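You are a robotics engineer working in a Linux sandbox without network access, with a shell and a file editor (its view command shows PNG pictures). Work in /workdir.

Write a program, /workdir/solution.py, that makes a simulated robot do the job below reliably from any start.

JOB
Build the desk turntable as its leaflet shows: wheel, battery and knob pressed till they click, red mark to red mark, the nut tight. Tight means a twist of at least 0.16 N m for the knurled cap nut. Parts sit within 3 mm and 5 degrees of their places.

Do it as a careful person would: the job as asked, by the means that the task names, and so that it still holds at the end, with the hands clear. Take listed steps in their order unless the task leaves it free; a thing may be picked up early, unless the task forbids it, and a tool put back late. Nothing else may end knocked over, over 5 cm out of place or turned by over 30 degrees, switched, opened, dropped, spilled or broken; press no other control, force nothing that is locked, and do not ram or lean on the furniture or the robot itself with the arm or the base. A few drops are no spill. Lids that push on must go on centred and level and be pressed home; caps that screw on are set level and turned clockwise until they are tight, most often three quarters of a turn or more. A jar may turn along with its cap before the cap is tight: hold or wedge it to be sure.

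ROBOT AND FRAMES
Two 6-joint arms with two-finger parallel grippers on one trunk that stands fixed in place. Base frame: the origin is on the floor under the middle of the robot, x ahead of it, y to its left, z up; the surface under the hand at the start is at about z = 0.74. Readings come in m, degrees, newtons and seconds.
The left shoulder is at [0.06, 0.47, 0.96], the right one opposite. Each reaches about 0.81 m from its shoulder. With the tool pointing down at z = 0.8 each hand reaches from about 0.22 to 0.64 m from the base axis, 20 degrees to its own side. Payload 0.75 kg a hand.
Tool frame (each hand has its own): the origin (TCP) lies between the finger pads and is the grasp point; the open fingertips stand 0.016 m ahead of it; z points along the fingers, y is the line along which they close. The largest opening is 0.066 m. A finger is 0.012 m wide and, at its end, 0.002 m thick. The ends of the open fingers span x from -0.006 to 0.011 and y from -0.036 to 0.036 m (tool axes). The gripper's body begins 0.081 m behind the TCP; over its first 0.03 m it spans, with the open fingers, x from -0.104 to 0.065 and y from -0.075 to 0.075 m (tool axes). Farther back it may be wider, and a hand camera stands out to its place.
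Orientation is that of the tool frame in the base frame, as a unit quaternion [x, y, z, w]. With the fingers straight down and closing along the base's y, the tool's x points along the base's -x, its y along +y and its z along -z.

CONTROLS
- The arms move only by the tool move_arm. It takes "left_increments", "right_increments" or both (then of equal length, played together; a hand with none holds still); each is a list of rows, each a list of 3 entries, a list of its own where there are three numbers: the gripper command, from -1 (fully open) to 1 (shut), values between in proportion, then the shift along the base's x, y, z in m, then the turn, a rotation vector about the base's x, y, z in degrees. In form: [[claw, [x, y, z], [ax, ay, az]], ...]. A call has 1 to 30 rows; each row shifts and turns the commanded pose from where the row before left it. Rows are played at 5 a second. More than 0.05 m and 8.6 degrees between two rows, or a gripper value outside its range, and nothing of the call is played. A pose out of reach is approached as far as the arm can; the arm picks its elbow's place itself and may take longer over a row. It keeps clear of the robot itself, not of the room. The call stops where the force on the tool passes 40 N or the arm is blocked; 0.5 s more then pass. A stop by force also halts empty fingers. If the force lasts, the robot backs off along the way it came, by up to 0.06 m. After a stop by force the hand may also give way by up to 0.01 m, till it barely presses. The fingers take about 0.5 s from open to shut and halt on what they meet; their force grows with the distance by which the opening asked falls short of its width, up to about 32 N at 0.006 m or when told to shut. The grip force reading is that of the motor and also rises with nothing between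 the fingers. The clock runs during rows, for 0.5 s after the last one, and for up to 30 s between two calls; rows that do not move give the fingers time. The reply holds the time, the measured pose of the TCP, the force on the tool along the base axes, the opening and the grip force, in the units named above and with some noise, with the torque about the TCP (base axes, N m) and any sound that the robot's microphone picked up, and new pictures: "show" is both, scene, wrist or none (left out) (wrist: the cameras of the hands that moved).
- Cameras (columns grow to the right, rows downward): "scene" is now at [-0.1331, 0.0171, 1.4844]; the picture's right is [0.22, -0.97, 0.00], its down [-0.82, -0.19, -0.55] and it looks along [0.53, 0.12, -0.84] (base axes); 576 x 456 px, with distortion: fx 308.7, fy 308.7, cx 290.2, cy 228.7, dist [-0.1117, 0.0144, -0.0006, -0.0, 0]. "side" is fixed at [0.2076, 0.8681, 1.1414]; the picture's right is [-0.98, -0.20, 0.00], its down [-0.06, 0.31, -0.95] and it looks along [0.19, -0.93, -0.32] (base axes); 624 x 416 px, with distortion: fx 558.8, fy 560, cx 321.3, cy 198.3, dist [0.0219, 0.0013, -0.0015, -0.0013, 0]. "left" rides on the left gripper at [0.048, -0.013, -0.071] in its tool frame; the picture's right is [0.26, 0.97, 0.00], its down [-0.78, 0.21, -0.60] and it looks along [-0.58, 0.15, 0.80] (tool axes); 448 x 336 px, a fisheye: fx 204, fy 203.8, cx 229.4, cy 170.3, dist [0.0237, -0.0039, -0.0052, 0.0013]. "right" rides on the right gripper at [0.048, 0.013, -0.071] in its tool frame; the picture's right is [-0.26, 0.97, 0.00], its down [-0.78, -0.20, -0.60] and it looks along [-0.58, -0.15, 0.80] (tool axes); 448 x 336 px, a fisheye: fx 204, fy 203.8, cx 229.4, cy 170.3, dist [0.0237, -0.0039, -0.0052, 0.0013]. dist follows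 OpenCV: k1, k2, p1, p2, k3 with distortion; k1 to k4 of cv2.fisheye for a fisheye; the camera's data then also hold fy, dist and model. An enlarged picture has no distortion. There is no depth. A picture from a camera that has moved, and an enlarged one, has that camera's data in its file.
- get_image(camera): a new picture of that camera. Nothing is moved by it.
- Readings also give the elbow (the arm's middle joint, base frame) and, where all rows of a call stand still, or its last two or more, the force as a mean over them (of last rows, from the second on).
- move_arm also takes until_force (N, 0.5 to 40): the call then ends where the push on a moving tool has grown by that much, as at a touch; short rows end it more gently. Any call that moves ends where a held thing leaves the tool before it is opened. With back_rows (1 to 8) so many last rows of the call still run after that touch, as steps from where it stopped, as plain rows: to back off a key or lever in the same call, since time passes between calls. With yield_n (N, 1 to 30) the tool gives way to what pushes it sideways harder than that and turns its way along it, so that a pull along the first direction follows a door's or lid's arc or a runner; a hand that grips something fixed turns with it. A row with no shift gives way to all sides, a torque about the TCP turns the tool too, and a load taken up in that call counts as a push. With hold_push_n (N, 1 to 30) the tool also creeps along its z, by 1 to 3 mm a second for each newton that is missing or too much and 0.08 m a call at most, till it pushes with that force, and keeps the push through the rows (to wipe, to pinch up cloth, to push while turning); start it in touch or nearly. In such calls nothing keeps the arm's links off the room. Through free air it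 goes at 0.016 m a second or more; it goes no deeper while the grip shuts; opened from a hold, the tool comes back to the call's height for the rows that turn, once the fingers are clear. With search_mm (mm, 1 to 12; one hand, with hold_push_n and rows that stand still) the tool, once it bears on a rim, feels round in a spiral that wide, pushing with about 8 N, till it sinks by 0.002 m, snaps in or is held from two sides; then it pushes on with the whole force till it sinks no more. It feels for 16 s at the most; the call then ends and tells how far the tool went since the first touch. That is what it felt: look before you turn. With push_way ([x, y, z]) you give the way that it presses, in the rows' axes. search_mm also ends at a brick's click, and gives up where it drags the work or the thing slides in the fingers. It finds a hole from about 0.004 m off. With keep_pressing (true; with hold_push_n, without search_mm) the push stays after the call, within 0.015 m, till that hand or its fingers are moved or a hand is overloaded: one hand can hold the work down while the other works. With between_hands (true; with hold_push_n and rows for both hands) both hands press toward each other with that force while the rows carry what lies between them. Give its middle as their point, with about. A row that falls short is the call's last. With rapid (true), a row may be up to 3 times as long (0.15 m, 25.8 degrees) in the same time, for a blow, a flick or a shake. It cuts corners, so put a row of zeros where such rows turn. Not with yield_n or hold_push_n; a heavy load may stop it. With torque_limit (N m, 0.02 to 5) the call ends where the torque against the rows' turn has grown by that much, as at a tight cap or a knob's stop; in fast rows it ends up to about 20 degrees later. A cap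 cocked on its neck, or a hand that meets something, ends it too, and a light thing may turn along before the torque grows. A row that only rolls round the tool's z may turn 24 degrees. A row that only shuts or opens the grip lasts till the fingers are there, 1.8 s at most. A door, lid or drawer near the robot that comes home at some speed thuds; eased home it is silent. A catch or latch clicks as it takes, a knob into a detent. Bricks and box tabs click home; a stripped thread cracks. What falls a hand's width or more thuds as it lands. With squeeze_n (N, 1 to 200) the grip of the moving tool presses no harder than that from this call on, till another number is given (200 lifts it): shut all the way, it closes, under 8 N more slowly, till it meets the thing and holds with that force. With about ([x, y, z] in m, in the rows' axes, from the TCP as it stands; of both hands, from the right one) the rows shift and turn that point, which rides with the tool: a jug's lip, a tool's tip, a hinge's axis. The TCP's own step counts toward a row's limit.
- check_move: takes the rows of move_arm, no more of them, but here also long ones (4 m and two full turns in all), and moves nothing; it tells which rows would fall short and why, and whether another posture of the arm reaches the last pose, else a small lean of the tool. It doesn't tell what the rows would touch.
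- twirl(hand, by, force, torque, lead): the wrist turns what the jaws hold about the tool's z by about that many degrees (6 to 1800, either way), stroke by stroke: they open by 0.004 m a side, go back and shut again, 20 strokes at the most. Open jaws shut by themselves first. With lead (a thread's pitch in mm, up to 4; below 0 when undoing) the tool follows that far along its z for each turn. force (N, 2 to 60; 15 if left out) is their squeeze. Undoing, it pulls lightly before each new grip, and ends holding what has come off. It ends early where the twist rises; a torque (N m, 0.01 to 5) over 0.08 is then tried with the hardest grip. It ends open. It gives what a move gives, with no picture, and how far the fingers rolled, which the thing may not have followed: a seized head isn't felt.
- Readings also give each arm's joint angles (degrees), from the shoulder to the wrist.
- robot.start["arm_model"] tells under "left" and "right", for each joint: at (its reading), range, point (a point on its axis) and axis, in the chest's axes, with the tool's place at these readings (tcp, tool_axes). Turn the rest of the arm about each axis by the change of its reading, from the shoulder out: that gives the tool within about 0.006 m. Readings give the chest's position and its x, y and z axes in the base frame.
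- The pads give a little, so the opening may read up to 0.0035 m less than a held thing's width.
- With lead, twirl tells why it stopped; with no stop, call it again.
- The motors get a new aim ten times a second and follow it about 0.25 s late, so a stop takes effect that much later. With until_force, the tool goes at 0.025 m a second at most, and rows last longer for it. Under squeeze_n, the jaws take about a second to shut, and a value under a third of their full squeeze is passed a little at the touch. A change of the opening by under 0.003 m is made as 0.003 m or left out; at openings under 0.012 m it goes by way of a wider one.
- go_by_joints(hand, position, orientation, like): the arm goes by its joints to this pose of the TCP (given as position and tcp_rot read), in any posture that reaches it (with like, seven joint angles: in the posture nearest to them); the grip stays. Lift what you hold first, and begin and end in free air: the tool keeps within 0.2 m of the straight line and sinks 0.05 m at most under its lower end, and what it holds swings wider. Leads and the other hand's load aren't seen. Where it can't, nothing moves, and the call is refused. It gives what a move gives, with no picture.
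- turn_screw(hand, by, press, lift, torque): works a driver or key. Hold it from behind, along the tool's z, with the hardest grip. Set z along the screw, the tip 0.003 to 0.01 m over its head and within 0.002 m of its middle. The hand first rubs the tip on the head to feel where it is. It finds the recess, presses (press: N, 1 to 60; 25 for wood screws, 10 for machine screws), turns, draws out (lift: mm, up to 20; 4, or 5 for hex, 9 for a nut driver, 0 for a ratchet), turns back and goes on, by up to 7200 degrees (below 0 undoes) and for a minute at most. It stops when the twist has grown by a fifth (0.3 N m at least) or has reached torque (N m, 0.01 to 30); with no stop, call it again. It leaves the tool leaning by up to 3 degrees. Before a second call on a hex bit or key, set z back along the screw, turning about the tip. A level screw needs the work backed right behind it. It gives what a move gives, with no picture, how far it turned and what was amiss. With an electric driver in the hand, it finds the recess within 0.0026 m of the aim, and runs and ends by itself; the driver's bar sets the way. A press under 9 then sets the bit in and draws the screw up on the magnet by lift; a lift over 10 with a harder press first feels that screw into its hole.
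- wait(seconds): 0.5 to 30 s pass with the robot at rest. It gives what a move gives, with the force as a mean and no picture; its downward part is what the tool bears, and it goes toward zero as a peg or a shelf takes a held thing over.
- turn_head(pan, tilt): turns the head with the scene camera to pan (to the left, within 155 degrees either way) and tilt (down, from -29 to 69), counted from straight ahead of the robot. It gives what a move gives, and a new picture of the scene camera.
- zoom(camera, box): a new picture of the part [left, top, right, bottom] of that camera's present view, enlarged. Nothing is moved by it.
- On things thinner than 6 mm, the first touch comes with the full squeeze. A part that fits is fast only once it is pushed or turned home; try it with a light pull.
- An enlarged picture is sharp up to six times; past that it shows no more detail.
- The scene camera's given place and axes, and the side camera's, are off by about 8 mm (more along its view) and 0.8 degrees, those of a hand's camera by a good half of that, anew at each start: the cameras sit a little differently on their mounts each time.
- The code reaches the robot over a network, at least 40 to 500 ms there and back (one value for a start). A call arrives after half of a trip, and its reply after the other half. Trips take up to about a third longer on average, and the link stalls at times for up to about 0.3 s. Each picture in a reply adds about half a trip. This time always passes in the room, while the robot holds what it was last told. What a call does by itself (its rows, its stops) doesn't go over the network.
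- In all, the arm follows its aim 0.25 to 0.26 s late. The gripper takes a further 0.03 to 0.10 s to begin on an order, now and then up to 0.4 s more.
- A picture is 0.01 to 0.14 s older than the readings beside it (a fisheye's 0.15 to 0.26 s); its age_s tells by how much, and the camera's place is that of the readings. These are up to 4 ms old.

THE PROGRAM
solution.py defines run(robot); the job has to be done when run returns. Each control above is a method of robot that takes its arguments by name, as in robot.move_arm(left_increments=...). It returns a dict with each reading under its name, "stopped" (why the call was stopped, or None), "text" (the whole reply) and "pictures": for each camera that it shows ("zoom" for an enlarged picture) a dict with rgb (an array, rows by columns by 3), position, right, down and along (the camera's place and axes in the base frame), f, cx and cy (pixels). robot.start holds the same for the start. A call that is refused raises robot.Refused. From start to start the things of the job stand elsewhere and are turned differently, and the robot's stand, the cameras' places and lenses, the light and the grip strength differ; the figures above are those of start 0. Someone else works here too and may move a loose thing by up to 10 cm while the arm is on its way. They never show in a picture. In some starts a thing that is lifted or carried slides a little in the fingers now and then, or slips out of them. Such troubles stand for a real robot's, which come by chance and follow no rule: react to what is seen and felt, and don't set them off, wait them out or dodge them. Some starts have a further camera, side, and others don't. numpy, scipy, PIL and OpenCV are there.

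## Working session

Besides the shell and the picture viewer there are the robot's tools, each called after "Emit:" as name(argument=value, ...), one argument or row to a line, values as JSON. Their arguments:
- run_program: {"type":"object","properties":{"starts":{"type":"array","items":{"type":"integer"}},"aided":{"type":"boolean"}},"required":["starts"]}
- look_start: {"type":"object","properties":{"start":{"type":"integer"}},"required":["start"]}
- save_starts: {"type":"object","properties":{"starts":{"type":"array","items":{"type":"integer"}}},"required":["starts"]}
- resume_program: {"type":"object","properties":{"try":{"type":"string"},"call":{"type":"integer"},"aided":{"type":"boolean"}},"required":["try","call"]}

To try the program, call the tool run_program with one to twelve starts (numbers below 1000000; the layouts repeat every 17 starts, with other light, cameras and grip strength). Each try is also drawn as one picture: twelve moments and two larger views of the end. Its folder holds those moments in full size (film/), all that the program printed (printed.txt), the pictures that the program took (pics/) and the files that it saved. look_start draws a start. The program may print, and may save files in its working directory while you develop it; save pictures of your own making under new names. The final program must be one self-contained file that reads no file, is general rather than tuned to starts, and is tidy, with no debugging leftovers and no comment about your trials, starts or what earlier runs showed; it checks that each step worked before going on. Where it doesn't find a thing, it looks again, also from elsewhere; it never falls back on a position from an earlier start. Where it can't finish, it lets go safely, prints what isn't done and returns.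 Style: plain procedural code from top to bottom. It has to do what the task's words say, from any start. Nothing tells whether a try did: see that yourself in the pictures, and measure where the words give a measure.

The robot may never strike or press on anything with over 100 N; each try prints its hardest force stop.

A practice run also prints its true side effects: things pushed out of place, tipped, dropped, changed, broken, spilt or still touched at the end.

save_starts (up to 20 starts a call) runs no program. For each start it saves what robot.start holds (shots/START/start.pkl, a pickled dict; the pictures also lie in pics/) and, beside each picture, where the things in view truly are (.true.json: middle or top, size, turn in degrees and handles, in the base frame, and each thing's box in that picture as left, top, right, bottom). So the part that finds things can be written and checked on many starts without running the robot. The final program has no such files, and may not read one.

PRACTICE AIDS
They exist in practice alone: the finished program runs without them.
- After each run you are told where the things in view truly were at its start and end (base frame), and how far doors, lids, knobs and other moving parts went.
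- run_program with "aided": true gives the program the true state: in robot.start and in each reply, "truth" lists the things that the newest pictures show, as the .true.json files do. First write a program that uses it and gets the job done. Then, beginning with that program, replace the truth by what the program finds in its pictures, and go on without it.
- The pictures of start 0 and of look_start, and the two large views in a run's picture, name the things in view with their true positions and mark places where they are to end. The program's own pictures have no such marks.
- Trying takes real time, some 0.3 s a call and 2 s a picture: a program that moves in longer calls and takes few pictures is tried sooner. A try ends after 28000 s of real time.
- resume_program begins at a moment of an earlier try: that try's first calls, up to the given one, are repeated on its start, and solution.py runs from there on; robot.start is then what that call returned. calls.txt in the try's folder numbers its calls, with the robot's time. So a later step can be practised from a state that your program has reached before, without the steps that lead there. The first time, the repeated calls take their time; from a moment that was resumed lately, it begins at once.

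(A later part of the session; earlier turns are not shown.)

Emit:
run_program(
  starts=[123,124,125,126,127,128,129,130,131,132,133,134],
  aided=true,
)

```text
start 123: the program ran to its end; ended at 1038 s after 589 calls; force stops 0; side effects: none; picture: runs/035_start123/film.png
truly, at the start (base frame, m): turntable base middle [0.566, 0.008, 0.781], turned -90.0 degrees; roller middle [0.61, 0.177, 0.764], turned 145.0 degrees; roller middle [0.493, 0.17, 0.764], turned 58.0 degrees; roller middle [0.44, 0.242, 0.752], turned -133.0 degrees; brass bearing middle [0.306, 0.173, 0.754], turned 122.0 degrees; stepper motor middle [0.349, 0.003, 0.76], turned -89.0 degrees; dotted platter middle [0.59, -0.273, 0.755], turned 101.0 degrees; wheel guard middle [0.423, -0.02, 0.768], turned -36.0 degrees; drive wheel middle [0.436, 0.097, 0.747], turned 172.0 degrees; knurled cap nut middle [0.405, -0.214, 0.748], turned 159.0 degrees; battery pack middle [0.445, -0.155, 0.751], turned 82.0 degrees; speed knob middle [0.317, -0.174, 0.75], turned -130.0 degrees; white plug middle [0.3, -0.429, 0.746], turned 0.0 degrees; white plug middle [0.346, -0.429, 0.746], turned 0.0 degrees; green plug middle [0.405, -0.429, 0.745], turned 0.0 degrees; roller holder middle [0.523, 0.185, 0.756], turned -90.0 degrees
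truly, at the end (base frame, m): turntable base middle [0.344, 0.012, 0.781], turned -47.0 degrees; roller middle [0.299, -0.003, 0.77], turned 73.0 degrees; roller middle [0.362, 0.057, 0.77], turned 14.0 degrees; roller middle [0.279, 0.082, 0.77], turned 133.0 degrees; brass bearing middle [0.314, 0.045, 0.769], turned 123.0 degrees; stepper motor middle [0.372, -0.017, 0.768], turned -137.0 degrees; dotted platter middle [0.314, 0.045, 0.797], turned 128.0 degrees; wheel guard middle [0.378, -0.024, 0.783], turned -47.0 degrees; drive wheel middle [0.372, -0.017, 0.786], turned 121.0 degrees; knurled cap nut middle [0.313, 0.045, 0.82], turned 2.0 degrees; battery pack middle [0.431, -0.043, 0.763], turned -47.0 degrees; speed knob middle [0.378, -0.093, 0.765], turned -74.0 degrees; white plug middle [0.3, -0.429, 0.746], turned 0.0 degrees; white lead middle [0.323, -0.544, 0.743]; white plug middle [0.346, -0.429, 0.746], turned 0.0 degrees; green plug middle [0.405, -0.429, 0.745], turned 0.0 degrees
The turntable is built.
done 11 cpu 68 calls 589 t 1037.5 real 1016

start 124: the program ran to its end; ended at 869 s after 512 calls; force stops 0; side effects: none; picture: runs/035_start124/film.png
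truly, at the start (base frame, m): turntable base middle [0.517, 0.01, 0.781], turned -92.0 degrees; roller middle [0.369, 0.088, 0.752], turned -62.0 degrees; roller middle [0.628, -0.086, 0.752], turned -71.0 degrees; roller middle [0.561, 0.242, 0.752], turned 54.0 degrees; brass bearing middle [0.328, 0.219, 0.754], turned 115.0 degrees; stepper motor middle [0.644, -0.017, 0.76], turned 141.0 degrees; dotted platter middle [0.579, -0.27, 0.755], turned -167.0 degrees; wheel guard middle [0.328, -0.097, 0.768], turned -57.0 degrees; drive wheel middle [0.316, 0.118, 0.747], turned -159.0 degrees; knurled cap nut middle [0.307, 0.038, 0.748], turned 54.0 degrees; battery pack middle [0.351, -0.29, 0.751], turned 104.0 degrees; speed knob middle [0.329, -0.213, 0.75], turned 28.0 degrees; roller holder middle [0.523, 0.185, 0.756], turned -90.0 degrees; copper heat sink middle [0.458, 0.45, 0.757], turned -84.0 degrees; hood screw middle [0.596, 0.457, 0.757], turned -90.0 degrees; laser module middle [0.458, 0.52, 0.761], turned -90.0 degrees
truly, at the end (base frame, m): turntable base middle [0.373, -0.13, 0.781], turned -86.0 degrees; roller middle [0.367, -0.035, 0.77], turned -87.0 degrees; roller middle [0.328, -0.113, 0.77], turned 33.0 degrees; roller middle [0.414, -0.107, 0.77], turned 154.0 degrees; brass bearing middle [0.37, -0.085, 0.769], turned 167.0 degrees; stepper motor middle [0.375, -0.17, 0.768], turned 94.0 degrees; dotted platter middle [0.369, -0.085, 0.797], turned -164.0 degrees; wheel guard middle [0.376, -0.18, 0.783], turned -86.0 degrees; drive wheel middle [0.375, -0.17, 0.786], turned 146.0 degrees; knurled cap nut middle [0.37, -0.085, 0.82], turned -119.0 degrees; battery pack middle [0.404, -0.228, 0.763], turned -86.0 degrees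; speed knob middle [0.331, -0.233, 0.765], turned 36.0 degrees; white plug middle [0.3, -0.429, 0.746], turned 0.0 degrees; white lead middle [0.323, -0.544, 0.743]; white plug middle [0.346, -0.429, 0.746], turned 0.0 degrees; green plug middle [0.405, -0.429, 0.745], turned 0.0 degrees
The turntable is built.
done 11 cpu 36 calls 512 t 868.8 real 871

start 125: the program ran to its end; ended at 1015 s after 563 calls; force stops 0; side effects: none; picture: runs/035_start125/film.png
truly, at the start (base frame, m): turntable base middle [0.537, 0.007, 0.781], turned -89.0 degrees; roller middle [0.456, 0.242, 0.751], turned 17.0 degrees; roller middle [0.382, 0.248, 0.752], turned 151.0 degrees; roller middle [0.302, 0.188, 0.752], turned -103.0 degrees; brass bearing middle [0.413, -0.011, 0.754], turned -4.0 degrees; stepper motor middle [0.361, -0.223, 0.76], turned 15.0 degrees; dotted platter middle [0.532, -0.262, 0.755], turned -38.0 degrees; wheel guard middle [0.345, -0.112, 0.768], turned 85.0 degrees; drive wheel middle [0.401, 0.122, 0.747], turned 141.0 degrees; knurled cap nut middle [0.339, 0.018, 0.748], turned -88.0 degrees; battery pack middle [0.368, -0.319, 0.751], turned 42.0 degrees; speed knob middle [0.424, 0.041, 0.75], turned -110.0 degrees; roller holder middle [0.561, 0.201, 0.756], turned -88.0 degrees; white plug middle [0.3, -0.429, 0.746], turned 0.0 degrees; white plug middle [0.346, -0.429, 0.746], turned 0.0 degrees; green plug middle [0.405, -0.429, 0.745], turned 0.0 degrees
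truly, at the end (base frame, m): turntable base middle [0.362, 0.046, 0.781], turned -65.0 degrees; roller middle [0.315, 0.046, 0.77], turned 55.0 degrees; roller middle [0.322, 0.131, 0.77], turned 115.0 degrees; roller middle [0.393, 0.082, 0.77], turned -5.0 degrees; brass bearing middle [0.343, 0.086, 0.769], turned -78.0 degrees; stepper motor middle [0.379, 0.009, 0.768], turned 25.0 degrees; dotted platter middle [0.343, 0.086, 0.797], turned -21.0 degrees; wheel guard middle [0.383, 0.0, 0.783], turned -65.0 degrees; drive wheel middle [0.379, 0.009, 0.786], turned 70.0 degrees; knurled cap nut middle [0.343, 0.086, 0.82], turned 67.0 degrees; battery pack middle [0.426, -0.035, 0.763], turned -65.0 degrees; speed knob middle [0.36, -0.065, 0.765], turned -60.0 degrees; white plug middle [0.3, -0.429, 0.746], turned 0.0 degrees; white lead middle [0.323, -0.544, 0.743]; white plug middle [0.346, -0.429, 0.746], turned 0.0 degrees; green plug middle [0.405, -0.429, 0.745], turned 0.0 degrees
The turntable is built.
done 11 cpu 42 calls 563 t 1015.3 real 1040

start 126: the program ran to its end; ended at 1073 s after 588 calls; force stops 0; side effects: none; picture: runs/035_start126/film.png
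truly, at the start (base frame, m): turntable base middle [0.523, -0.015, 0.781], turned -90.0 degrees; roller middle [0.351, 0.059, 0.752], turned 175.0 degrees; roller middle [0.637, 0.11, 0.752], turned -12.0 degrees; roller middle [0.433, 0.226, 0.752], turned 32.0 degrees; brass bearing middle [0.321, 0.169, 0.754], turned -29.0 degrees; stepper motor middle [0.295, 0.049, 0.76], turned 33.0 degrees; dotted platter middle [0.526, -0.237, 0.755], turned 98.0 degrees; wheel guard middle [0.321, -0.032, 0.768], turned 36.0 degrees; drive wheel middle [0.375, 0.083, 0.747], turned 10.0 degrees; knurled cap nut middle [0.393, -0.049, 0.748], turned 64.0 degrees; battery pack middle [0.311, -0.347, 0.751], turned -171.0 degrees; speed knob middle [0.381, -0.232, 0.75], turned 90.0 degrees; roller holder middle [0.501, 0.182, 0.756], turned -87.0 degrees; copper heat sink middle [0.458, 0.45, 0.757], turned -84.0 degrees; green plug middle [0.405, -0.429, 0.745], turned 0.0 degrees; white plug middle [0.346, -0.429, 0.746], turned 0.0 degrees
truly, at the end (base frame, m): turntable base middle [0.359, 0.019, 0.781], turned -62.0 degrees; roller middle [0.314, 0.103, 0.77], turned 118.0 degrees; roller middle [0.387, 0.058, 0.77], turned -1.0 degrees; roller middle [0.312, 0.017, 0.77], turned 58.0 degrees; brass bearing middle [0.337, 0.059, 0.769], turned -46.0 degrees; stepper motor middle [0.378, -0.016, 0.768], turned 28.0 degrees; dotted platter middle [0.337, 0.059, 0.797], turned 112.0 degrees; wheel guard middle [0.382, -0.024, 0.783], turned -62.0 degrees; drive wheel middle [0.378, -0.016, 0.786], turned 129.0 degrees; knurled cap nut middle [0.337, 0.059, 0.82], turned -52.0 degrees; battery pack middle [0.428, -0.057, 0.763], turned -62.0 degrees; speed knob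 middle [0.364, -0.091, 0.765], turned 141.0 degrees; white lead middle [0.323, -0.544, 0.743]; white plug middle [0.3, -0.429, 0.746], turned 0.0 degrees; white plug middle [0.346, -0.429, 0.746], turned 0.0 degrees; laser module middle [0.458, 0.52, 0.761], turned -90.0 degrees
The turntable is built.
done 11 cpu 64 calls 588 t 1072.7 real 1089

start 127: the program ran to its end; ended at 1112 s after 543 calls; force stops 0; side effects: none; picture: runs/035_start127/film.png
truly, at the start (base frame, m): turntable base middle [0.544, -0.074, 0.781], turned -76.0 degrees; roller middle [0.36, 0.087, 0.752], turned -20.0 degrees; roller middle [0.382, 0.187, 0.752], turned -162.0 degrees; roller middle [0.608, 0.187, 0.752], turned 17.0 degrees; brass bearing middle [0.298, 0.164, 0.754], turned 25.0 degrees; stepper motor middle [0.379, -0.22, 0.76], turned -160.0 degrees; dotted platter middle [0.53, -0.316, 0.755], turned -167.0 degrees; wheel guard middle [0.366, -0.323, 0.768], turned 58.0 degrees; drive wheel middle [0.33, 0.108, 0.747], turned 134.0 degrees; knurled cap nut middle [0.343, 0.01, 0.748], turned 99.0 degrees; battery pack middle [0.382, -0.06, 0.751], turned 166.0 degrees; speed knob middle [0.383, -0.128, 0.75], turned -41.0 degrees; white plug middle [0.346, -0.479, 0.746], turned 0.0 degrees; green plug middle [0.405, -0.479, 0.745], turned 0.0 degrees; white plug middle [0.3, -0.479, 0.746], turned 0.0 degrees; green plug middle [0.451, -0.479, 0.745], turned 0.0 degrees
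truly, at the end (base frame, m): turntable base middle [0.396, -0.106, 0.781], turned -43.0 degrees; roller middle [0.328, -0.042, 0.77], turned -43.0 degrees; roller middle [0.411, -0.061, 0.77], turned 17.0 degrees; roller middle [0.353, -0.124, 0.77], turned 77.0 degrees; brass bearing middle [0.364, -0.076, 0.769], turned 85.0 degrees; stepper motor middle [0.426, -0.134, 0.768], turned -133.0 degrees; dotted platter middle [0.364, -0.076, 0.797], turned -149.0 degrees; wheel guard middle [0.433, -0.141, 0.783], turned -43.0 degrees; drive wheel middle [0.426, -0.134, 0.786], turned 31.0 degrees; knurled cap nut middle [0.364, -0.076, 0.82], turned 146.0 degrees; battery pack middle [0.487, -0.157, 0.763], turned -43.0 degrees; speed knob middle [0.437, -0.21, 0.765], turned 17.0 degrees; white plug middle [0.3, -0.479, 0.746], turned 0.0 degrees; white plug middle [0.346, -0.479, 0.746], turned 0.0 degrees; green plug middle [0.405, -0.479, 0.745], turned 0.0 degrees; white lead middle [0.323, -0.594, 0.743]
The turntable is built.
done 11 cpu 44 calls 543 t 1112.1 real 1055

start 128: the program ran to its end; ended at 1150 s after 626 calls; force stops 0; side effects: none; picture: runs/035_start128/film.png
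truly, at the start (base frame, m): turntable base middle [0.484, -0.009, 0.781], turned -81.0 degrees; roller middle [0.325, -0.019, 0.752], turned -98.0 degrees; roller middle [0.51, 0.236, 0.752], turned 71.0 degrees; roller middle [0.296, 0.061, 0.752], turned 167.0 degrees; brass bearing middle [0.337, 0.227, 0.754], turned -109.0 degrees; stepper motor middle [0.303, 0.132, 0.76], turned 114.0 degrees; dotted platter middle [0.498, -0.281, 0.755], turned -9.0 degrees; wheel guard middle [0.328, -0.12, 0.768], turned -80.0 degrees; drive wheel middle [0.262, 0.234, 0.747], turned -52.0 degrees; knurled cap nut middle [0.267, 0.011, 0.748], turned -41.0 degrees; battery pack middle [0.316, -0.183, 0.751], turned -106.0 degrees; speed knob middle [0.317, -0.249, 0.75], turned -159.0 degrees; roller holder middle [0.473, 0.185, 0.756], turned -90.0 degrees; white plug middle [0.296, -0.429, 0.746], turned 0.0 degrees; green plug middle [0.355, -0.429, 0.745], turned 0.0 degrees; white plug middle [0.25, -0.429, 0.746], turned 0.0 degrees
truly, at the end (base frame, m): turntable base middle [0.362, 0.003, 0.781], turned -63.0 degrees; roller middle [0.392, 0.04, 0.77], turned -3.0 degrees; roller middle [0.315, 0.001, 0.77], turned 57.0 degrees; roller middle [0.319, 0.087, 0.77], turned 117.0 degrees; brass bearing middle [0.342, 0.043, 0.769], turned -132.0 degrees; stepper motor middle [0.381, -0.033, 0.768], turned 117.0 degrees; dotted platter middle [0.342, 0.043, 0.797], turned 0.0 degrees; wheel guard middle [0.385, -0.041, 0.783], turned -63.0 degrees; drive wheel middle [0.381, -0.033, 0.786], turned 16.0 degrees; knurled cap nut middle [0.342, 0.043, 0.82], turned 71.0 degrees; battery pack middle [0.43, -0.075, 0.763], turned -63.0 degrees; speed knob middle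 [0.365, -0.108, 0.765], turned -103.0 degrees; laser module middle [0.408, 0.52, 0.761], turned -90.0 degrees; copper heat sink middle [0.408, 0.45, 0.757], turned -84.0 degrees; white plug middle [0.296, -0.429, 0.746], turned 0.0 degrees; green plug middle [0.355, -0.429, 0.745], turned 0.0 degrees
The turntable is built.
done 11 cpu 79 calls 626 t 1150.3 real 1119

start 129: the program ran to its end; ended at 1091 s after 515 calls; force stops 0; side effects: none; picture: runs/035_start129/film.png
truly, at the start (base frame, m): turntable base middle [0.556, -0.02, 0.781], turned -88.0 degrees; roller middle [0.369, 0.202, 0.752], turned 79.0 degrees; roller middle [0.431, 0.194, 0.752], turned 90.0 degrees; roller middle [0.346, 0.063, 0.752], turned 177.0 degrees; brass bearing middle [0.28, 0.19, 0.754], turned -93.0 degrees; stepper motor middle [0.535, 0.241, 0.76], turned -61.0 degrees; dotted platter middle [0.539, -0.269, 0.755], turned -141.0 degrees; wheel guard middle [0.353, -0.173, 0.768], turned 54.0 degrees; drive wheel middle [0.399, 0.128, 0.747], turned 134.0 degrees; knurled cap nut middle [0.411, -0.014, 0.748], turned -10.0 degrees; battery pack middle [0.394, -0.256, 0.751], turned -164.0 degrees; speed knob middle [0.444, -0.094, 0.75], turned 74.0 degrees; green plug middle [0.405, -0.429, 0.745], turned 0.0 degrees; white plug middle [0.346, -0.429, 0.746], turned 0.0 degrees; green plug middle [0.451, -0.429, 0.745], turned 0.0 degrees; white plug middle [0.3, -0.429, 0.746], turned 0.0 degrees
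truly, at the end (base frame, m): turntable base middle [0.327, -0.095, 0.781], turned -77.0 degrees; roller middle [0.364, -0.065, 0.77], turned -16.0 degrees; roller middle [0.281, -0.085, 0.77], turned 44.0 degrees; roller middle [0.304, -0.003, 0.77], turned 103.0 degrees; brass bearing middle [0.316, -0.051, 0.769], turned -30.0 degrees; stepper motor middle [0.336, -0.134, 0.768], turned -167.0 degrees; dotted platter middle [0.316, -0.051, 0.797], turned -155.0 degrees; wheel guard middle [0.338, -0.143, 0.783], turned -76.0 degrees; drive wheel middle [0.336, -0.134, 0.786], turned 73.0 degrees; knurled cap nut middle [0.316, -0.051, 0.82], turned 172.0 degrees; battery pack middle [0.374, -0.186, 0.763], turned -76.0 degrees; speed knob middle [0.303, -0.203, 0.765], turned 113.0 degrees; white plug middle [0.3, -0.429, 0.746], turned 0.0 degrees; white plug middle [0.346, -0.429, 0.746], turned 0.0 degrees; white lead middle [0.323, -0.544, 0.743]; green plug middle [0.405, -0.429, 0.745], turned 0.0 degrees
The turntable is built.
done 11 cpu 50 calls 515 t 1090.9 real 1041

start 130: the program ran to its end; ended at 972 s after 571 calls; force stops 0; side effects: none; picture: runs/035_start130/film.png
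truly, at the start (base frame, m): turntable base middle [0.56, 0.0, 0.781], turned -83.0 degrees; roller middle [0.66, 0.229, 0.751], turned 49.0 degrees; roller middle [0.317, 0.052, 0.752], turned 121.0 degrees; roller middle [0.331, 0.254, 0.752], turned 121.0 degrees; brass bearing middle [0.371, 0.199, 0.754], turned -178.0 degrees; stepper motor middle [0.392, -0.026, 0.76], turned 177.0 degrees; dotted platter middle [0.557, -0.26, 0.755], turned -98.0 degrees; wheel guard middle [0.416, -0.32, 0.768], turned -51.0 degrees; drive wheel middle [0.35, 0.15, 0.747], turned -5.0 degrees; knurled cap nut middle [0.439, 0.015, 0.748], turned -173.0 degrees; battery pack middle [0.302, -0.339, 0.751], turned -137.0 degrees; speed knob middle [0.385, -0.223, 0.75], turned -57.0 degrees; roller holder middle [0.531, 0.195, 0.756], turned -98.0 degrees; white plug middle [0.346, -0.429, 0.746], turned 0.0 degrees; white plug middle [0.3, -0.429, 0.746], turned 0.0 degrees; green plug middle [0.405, -0.429, 0.745], turned 0.0 degrees
truly, at the end (base frame, m): turntable base middle [0.407, -0.106, 0.781], turned -46.0 degrees; roller middle [0.362, -0.122, 0.77], turned 74.0 degrees; roller middle [0.34, -0.038, 0.77], turned 134.0 degrees; roller middle [0.423, -0.062, 0.77], turned -165.0 degrees; brass bearing middle [0.375, -0.074, 0.769], turned -87.0 degrees; stepper motor middle [0.435, -0.135, 0.768], turned 135.0 degrees; dotted platter middle [0.375, -0.074, 0.797], turned -73.0 degrees; wheel guard middle [0.441, -0.142, 0.783], turned -45.0 degrees; drive wheel middle [0.435, -0.135, 0.786], turned 21.0 degrees; knurled cap nut middle [0.375, -0.074, 0.82], turned 3.0 degrees; battery pack middle [0.494, -0.16, 0.763], turned -45.0 degrees; speed knob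 middle [0.442, -0.211, 0.765], turned 6.0 degrees; white lead middle [0.323, -0.543, 0.743]; white plug middle [0.3, -0.429, 0.746], turned 0.0 degrees; white plug middle [0.346, -0.429, 0.746], turned 0.0 degrees; green plug middle [0.405, -0.429, 0.745], turned 0.0 degrees
The turntable is built.
done 11 cpu 58 calls 571 t 971.7 real 990

start 131: the program ran to its end; ended at 874 s after 520 calls; force stops 0; side effects: none; picture: runs/035_start131/film.png
truly, at the start (base frame, m): turntable base middle [0.543, 0.002, 0.781], turned -80.0 degrees; roller middle [0.386, 0.203, 0.752], turned 67.0 degrees; roller middle [0.541, 0.237, 0.752], turned -74.0 degrees; roller middle [0.415, 0.253, 0.752], turned 29.0 degrees; brass bearing middle [0.318, 0.225, 0.754], turned -114.0 degrees; stepper motor middle [0.31, 0.032, 0.76], turned 114.0 degrees; dotted platter middle [0.433, -0.288, 0.755], turned 158.0 degrees; wheel guard middle [0.312, -0.111, 0.768], turned 39.0 degrees; drive wheel middle [0.414, 0.034, 0.747], turned 8.0 degrees; knurled cap nut middle [0.405, -0.104, 0.748], turned 86.0 degrees; battery pack middle [0.29, -0.201, 0.751], turned -179.0 degrees; speed knob middle [0.625, -0.174, 0.75], turned 173.0 degrees; roller holder middle [0.523, 0.185, 0.756], turned -90.0 degrees; white plug middle [0.3, -0.429, 0.746], turned 0.0 degrees; white plug middle [0.346, -0.429, 0.746], turned 0.0 degrees; green plug middle [0.405, -0.429, 0.745], turned 0.0 degrees
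truly, at the end (base frame, m): turntable base middle [0.336, -0.009, 0.781], turned -75.0 degrees; roller middle [0.29, -0.001, 0.77], turned 45.0 degrees; roller middle [0.372, 0.022, 0.77], turned -15.0 degrees; roller middle [0.312, 0.082, 0.77], turned -75.0 degrees; brass bearing middle [0.325, 0.034, 0.769], turned -125.0 degrees; stepper motor middle [0.347, -0.048, 0.768], turned -165.0 degrees; dotted platter middle [0.325, 0.034, 0.797], turned -156.0 degrees; wheel guard middle [0.349, -0.057, 0.783], turned -75.0 degrees; drive wheel middle [0.347, -0.048, 0.786], turned -33.0 degrees; knurled cap nut middle [0.325, 0.034, 0.82], turned -67.0 degrees; battery pack middle [0.386, -0.1, 0.763], turned -75.0 degrees; speed knob middle [0.315, -0.118, 0.765], turned -106.0 degrees; white lead middle [0.323, -0.544, 0.743]; white plug middle [0.3, -0.429, 0.746], turned 0.0 degrees; white plug middle [0.346, -0.429, 0.746], turned 0.0 degrees; laser module middle [0.458, 0.52, 0.761], turned -90.0 degrees
The turntable is built.
done 11 cpu 33 calls 520 t 873.5 real 859

start 132: the program ran to its end; ended at 974 s after 501 calls; force stops 0; side effects: none; picture: runs/035_start132/film.png
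truly, at the start (base frame, m): turntable base middle [0.551, -0.027, 0.781], turned -81.0 degrees; roller middle [0.309, 0.129, 0.752], turned -130.0 degrees; roller middle [0.62, 0.216, 0.751], turned -122.0 degrees; roller middle [0.53, 0.11, 0.752], turned 45.0 degrees; brass bearing middle [0.33, 0.221, 0.754], turned -108.0 degrees; stepper motor middle [0.361, -0.11, 0.76], turned 180.0 degrees; dotted platter middle [0.535, -0.286, 0.755], turned 139.0 degrees; wheel guard middle [0.364, -0.226, 0.768], turned -67.0 degrees; drive wheel middle [0.338, 0.019, 0.747], turned 2.0 degrees; knurled cap nut middle [0.4, -0.054, 0.748], turned 78.0 degrees; battery pack middle [0.411, 0.08, 0.751], turned 31.0 degrees; speed knob middle [0.285, -0.187, 0.75], turned -84.0 degrees; white plug middle [0.346, -0.429, 0.746], turned 0.0 degrees; white plug middle [0.3, -0.429, 0.746], turned 0.0 degrees; green plug middle [0.405, -0.429, 0.745], turned 0.0 degrees; green plug middle [0.451, -0.429, 0.745], turned 0.0 degrees
truly, at the end (base frame, m): turntable base middle [0.367, 0.005, 0.781], turned -58.0 degrees; roller middle [0.393, 0.045, 0.77], turned 2.0 degrees; roller middle [0.32, -0.001, 0.77], turned 62.0 degrees; roller middle [0.317, 0.086, 0.77], turned 122.0 degrees; brass bearing middle [0.344, 0.043, 0.769], turned -116.0 degrees; stepper motor middle [0.388, -0.029, 0.768], turned 122.0 degrees; dotted platter middle [0.344, 0.043, 0.797], turned 173.0 degrees; wheel guard middle [0.393, -0.037, 0.783], turned -58.0 degrees; drive wheel middle [0.388, -0.029, 0.786], turned -46.0 degrees; knurled cap nut middle [0.344, 0.044, 0.82], turned -74.0 degrees; battery pack middle [0.441, -0.067, 0.763], turned -58.0 degrees; speed knob middle [0.379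, -0.105, 0.765], turned -51.0 degrees; white lead middle [0.323, -0.544, 0.743]; white plug middle [0.3, -0.429, 0.746], turned 0.0 degrees; white plug middle [0.346, -0.429, 0.746], turned 0.0 degrees; laser module middle [0.458, 0.52, 0.761], turned -90.0 degrees
The turntable is built.
done 11 cpu 49 calls 501 t 973.4 real 947

start 133: the program ran to its end; ended at 1045 s after 510 calls; force stops 0; side effects: none; picture: runs/035_start133/film.png
truly, at the start (base frame, m): turntable base middle [0.548, -0.017, 0.781], turned 76.0 degrees; roller middle [0.567, 0.248, 0.752], turned -123.0 degrees; roller middle [0.306, 0.104, 0.752], turned -148.0 degrees; roller middle [0.405, 0.185, 0.752], turned -100.0 degrees; brass bearing middle [0.313, 0.22, 0.754], turned -89.0 degrees; stepper motor middle [0.441, -0.232, 0.76], turned -85.0 degrees; dotted platter middle [0.59, -0.314, 0.755], turned 0.0 degrees; wheel guard middle [0.379, -0.167, 0.768], turned -86.0 degrees; drive wheel middle [0.377, 0.054, 0.747], turned 65.0 degrees; knurled cap nut middle [0.353, -0.252, 0.748], turned 175.0 degrees; battery pack middle [0.459, -0.316, 0.751], turned 111.0 degrees; speed knob middle [0.288, -0.006, 0.75], turned -20.0 degrees; roller holder middle [0.523, 0.185, 0.756], turned -90.0 degrees; white plug middle [0.346, -0.429, 0.746], turned 0.0 degrees; green plug middle [0.405, -0.429, 0.745], turned 0.0 degrees; white plug middle [0.3, -0.429, 0.746], turned 0.0 degrees
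truly, at the end (base frame, m): turntable base middle [0.366, 0.003, 0.781], turned 48.0 degrees; roller middle [0.321, 0.016, 0.77], turned 108.0 degrees; roller middle [0.303, -0.067, 0.77], turned -132.0 degrees; roller middle [0.384, -0.04, 0.77], turned -12.0 degrees; brass bearing middle [0.336, -0.031, 0.769], turned 165.0 degrees; stepper motor middle [0.393, 0.033, 0.768], turned -132.0 degrees; dotted platter middle [0.336, -0.031, 0.797], turned 132.0 degrees; wheel guard middle [0.399, 0.04, 0.783], turned 48.0 degrees; drive wheel middle [0.393, 0.033, 0.786], turned 102.0 degrees; knurled cap nut middle [0.336, -0.031, 0.82], turned 14.0 degrees; battery pack middle [0.414, 0.094, 0.763], turned 48.0 degrees; speed knob middle [0.468, 0.045, 0.765], turned 55.0 degrees; white plug middle [0.3, -0.429, 0.746], turned 0.0 degrees; white lead middle [0.323, -0.543, 0.743]; white plug middle [0.346, -0.429, 0.746], turned 0.0 degrees; laser module middle [0.458, 0.52, 0.761], turned -90.0 degrees
The turntable is built.
done 11 cpu 38 calls 510 t 1045.1 real 981

start 134: the program ran to its end; ended at 905 s after 528 calls; force stops 0; side effects: none; picture: runs/035_start134/film.png
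truly, at the start (base frame, m): turntable base middle [0.473, 0.035, 0.781], turned -90.0 degrees; roller middle [0.347, 0.247, 0.752], turned -178.0 degrees; roller middle [0.585, 0.245, 0.752], turned -117.0 degrees; roller middle [0.522, 0.19, 0.751], turned -114.0 degrees; brass bearing middle [0.279, 0.056, 0.754], turned 26.0 degrees; stepper motor middle [0.332, 0.072, 0.76], turned 20.0 degrees; dotted platter middle [0.52, -0.213, 0.755], turned 32.0 degrees; wheel guard middle [0.27, 0.243, 0.768], turned 162.0 degrees; drive wheel middle [0.305, -0.035, 0.747], turned 70.0 degrees; knurled cap nut middle [0.378, -0.184, 0.748], turned -51.0 degrees; battery pack middle [0.319, -0.13, 0.751], turned -178.0 degrees; speed knob middle [0.314, -0.191, 0.75], turned -50.0 degrees; roller holder middle [0.473, 0.235, 0.756], turned -90.0 degrees; green plug middle [0.355, -0.379, 0.745], turned 0.0 degrees; green plug middle [0.401, -0.379, 0.745], turned 0.0 degrees; white plug middle [0.296, -0.379, 0.746], turned 0.0 degrees
truly, at the end (base frame, m): turntable base middle [0.342, 0.005, 0.781], turned -54.0 degrees; roller middle [0.287, 0.082, 0.77], turned 126.0 degrees; roller middle [0.295, -0.004, 0.77], turned -114.0 degrees; roller middle [0.365, 0.047, 0.77], turned -175.0 degrees; brass bearing middle [0.316, 0.042, 0.769], turned 60.0 degrees; stepper motor middle [0.365, -0.027, 0.768], turned 126.0 degrees; dotted platter middle [0.316, 0.042, 0.797], turned 52.0 degrees; wheel guard middle [0.371, -0.035, 0.783], turned -54.0 degrees; drive wheel middle [0.365, -0.027, 0.786], turned 164.0 degrees; knurled cap nut middle [0.316, 0.042, 0.82], turned 139.0 degrees; battery pack middle [0.42, -0.062, 0.763], turned -54.0 degrees; speed knob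 middle [0.361, -0.104, 0.765], turned -13.0 degrees; copper heat sink middle [0.408, 0.5, 0.757], turned -84.0 degrees; white lead middle [0.273, -0.494, 0.743]; laser module middle [0.408, 0.57, 0.761], turned -90.0 degrees; green lead middle [0.378, -0.494, 0.743]
The turntable is built.
done 11 cpu 56 calls 528 t 905.4 real 883
```

```bash
cd /workdir; cat solution.py; wc dev/main.py; cmp dev/main.py dev/main035.py && echo same; python3 st.py 035
```

```text
import sys; sys.path.insert(0,'/workdir/dev')
import harness as H
def run(robot): H.go(robot)
 1979 12697 93980 dev/main.py
same
inspect
  guard 20 [-0.18  0.69  0.77  0.83  0.83  0.85  0.86  0.87] 0.89
  wheel 19 [0.77 0.79 0.8  0.8  0.81 0.81 0.83 0.83] 0.84
  motor 20 [0.71 0.72 0.74 0.76 0.76 0.76 0.77 0.77] 0.785
  base 13 [0.64 0.68 0.72 0.74 0.74 0.74 0.74 0.77] 0.74
  roller 51 [0.56 0.63 0.64 0.65 0.69 0.69 0.69 0.69] 0.77
  bearing 16 [-0.32  0.76  0.78  0.78  0.79  0.8   0.8   0.81] 0.815
  platter 12 [0.88 0.88 0.9  0.9  0.9  0.9  0.91 0.91] 0.905
  nut 20 [0.69 0.74 0.74 0.75 0.76 0.79 0.79 0.79] 0.825
  knob 18 [-0.08  0.76  0.77  0.78  0.79  0.8   0.81  0.81] 0.82
  battery 35 [0.58 0.68 0.68 0.69 0.69 0.7  0.7  0.71] 0.77
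held
  wheel 21 [0.64 0.66 0.7  0.71 0.73 0.74] 0.79
  motor 21 [0.65 0.81 0.81 0.81 0.81 0.84] 0.85
  guard 22 [0.71 0.74 0.74 0.75 0.75 0.75] 0.835
  roller 50 [0.24 0.26 0.37 0.69 0.74 0.74] 0.83
  bearing 18 [0.8  0.82 0.82 0.83 0.83 0.83] 0.86
  platter 15 [0.73 0.76 0.76 0.76 0.77 0.78] 0.79
  nut 105 [0.67 0.68 0.7  0.7  0.7  0.7 ] 0.76
  knob 23 [0.78 0.78 0.8  0.8  0.8  0.81] 0.83
  battery 29 [0.63 0.66 0.66 0.7  0.7  0.71] 0.76
base [0.58 0.6  0.6  0.62 0.62 0.62 0.63 0.63 0.64 0.64] 0.74
seat
  roller 73 q 0.59 xy [0.89 1.17 1.58] z [-0.8  -0.38  0.1   0.98 11.1 ] ang [1.89 2.21 2.34]
  motor 13 q 0.75 xy [0.42 0.54 0.63] z [-0.4  -0.38  0.3   0.76  1.3 ] ang [2.82 4.53 6.7 ]
  bearing 24 q 0.81 xy [0.58 0.64 0.73] z [-0.6  0.   0.2  0.7  1.1] ang [0.89 1.08 1.26]
  platter 12 q 0.85 xy [0.42 0.51 0.73] z [-0.9  -0.79 -0.6  -0.32 -0.1 ] ang [0.36 0.41 0.5 ]
  guard 24 q 0.73 xy [0.58 0.78 0.81] z [-1.  -0.7 -0.5 -0.1  0. ] ang [1.51 1.56 1.93]
pecks
  roller {1: 33, 2: 3}
  motor {1: 11, 2: 1}
  bearing {1: 8, 2: 4}
  wheel {1: 10, 2: 2}
  platter {1: 9, 2: 3}
  nut {1: 12}
  guard {1: 9, 2: 3}
  knob {1: 6, 2: 6}
  battery {1: 11, 2: 1}
```

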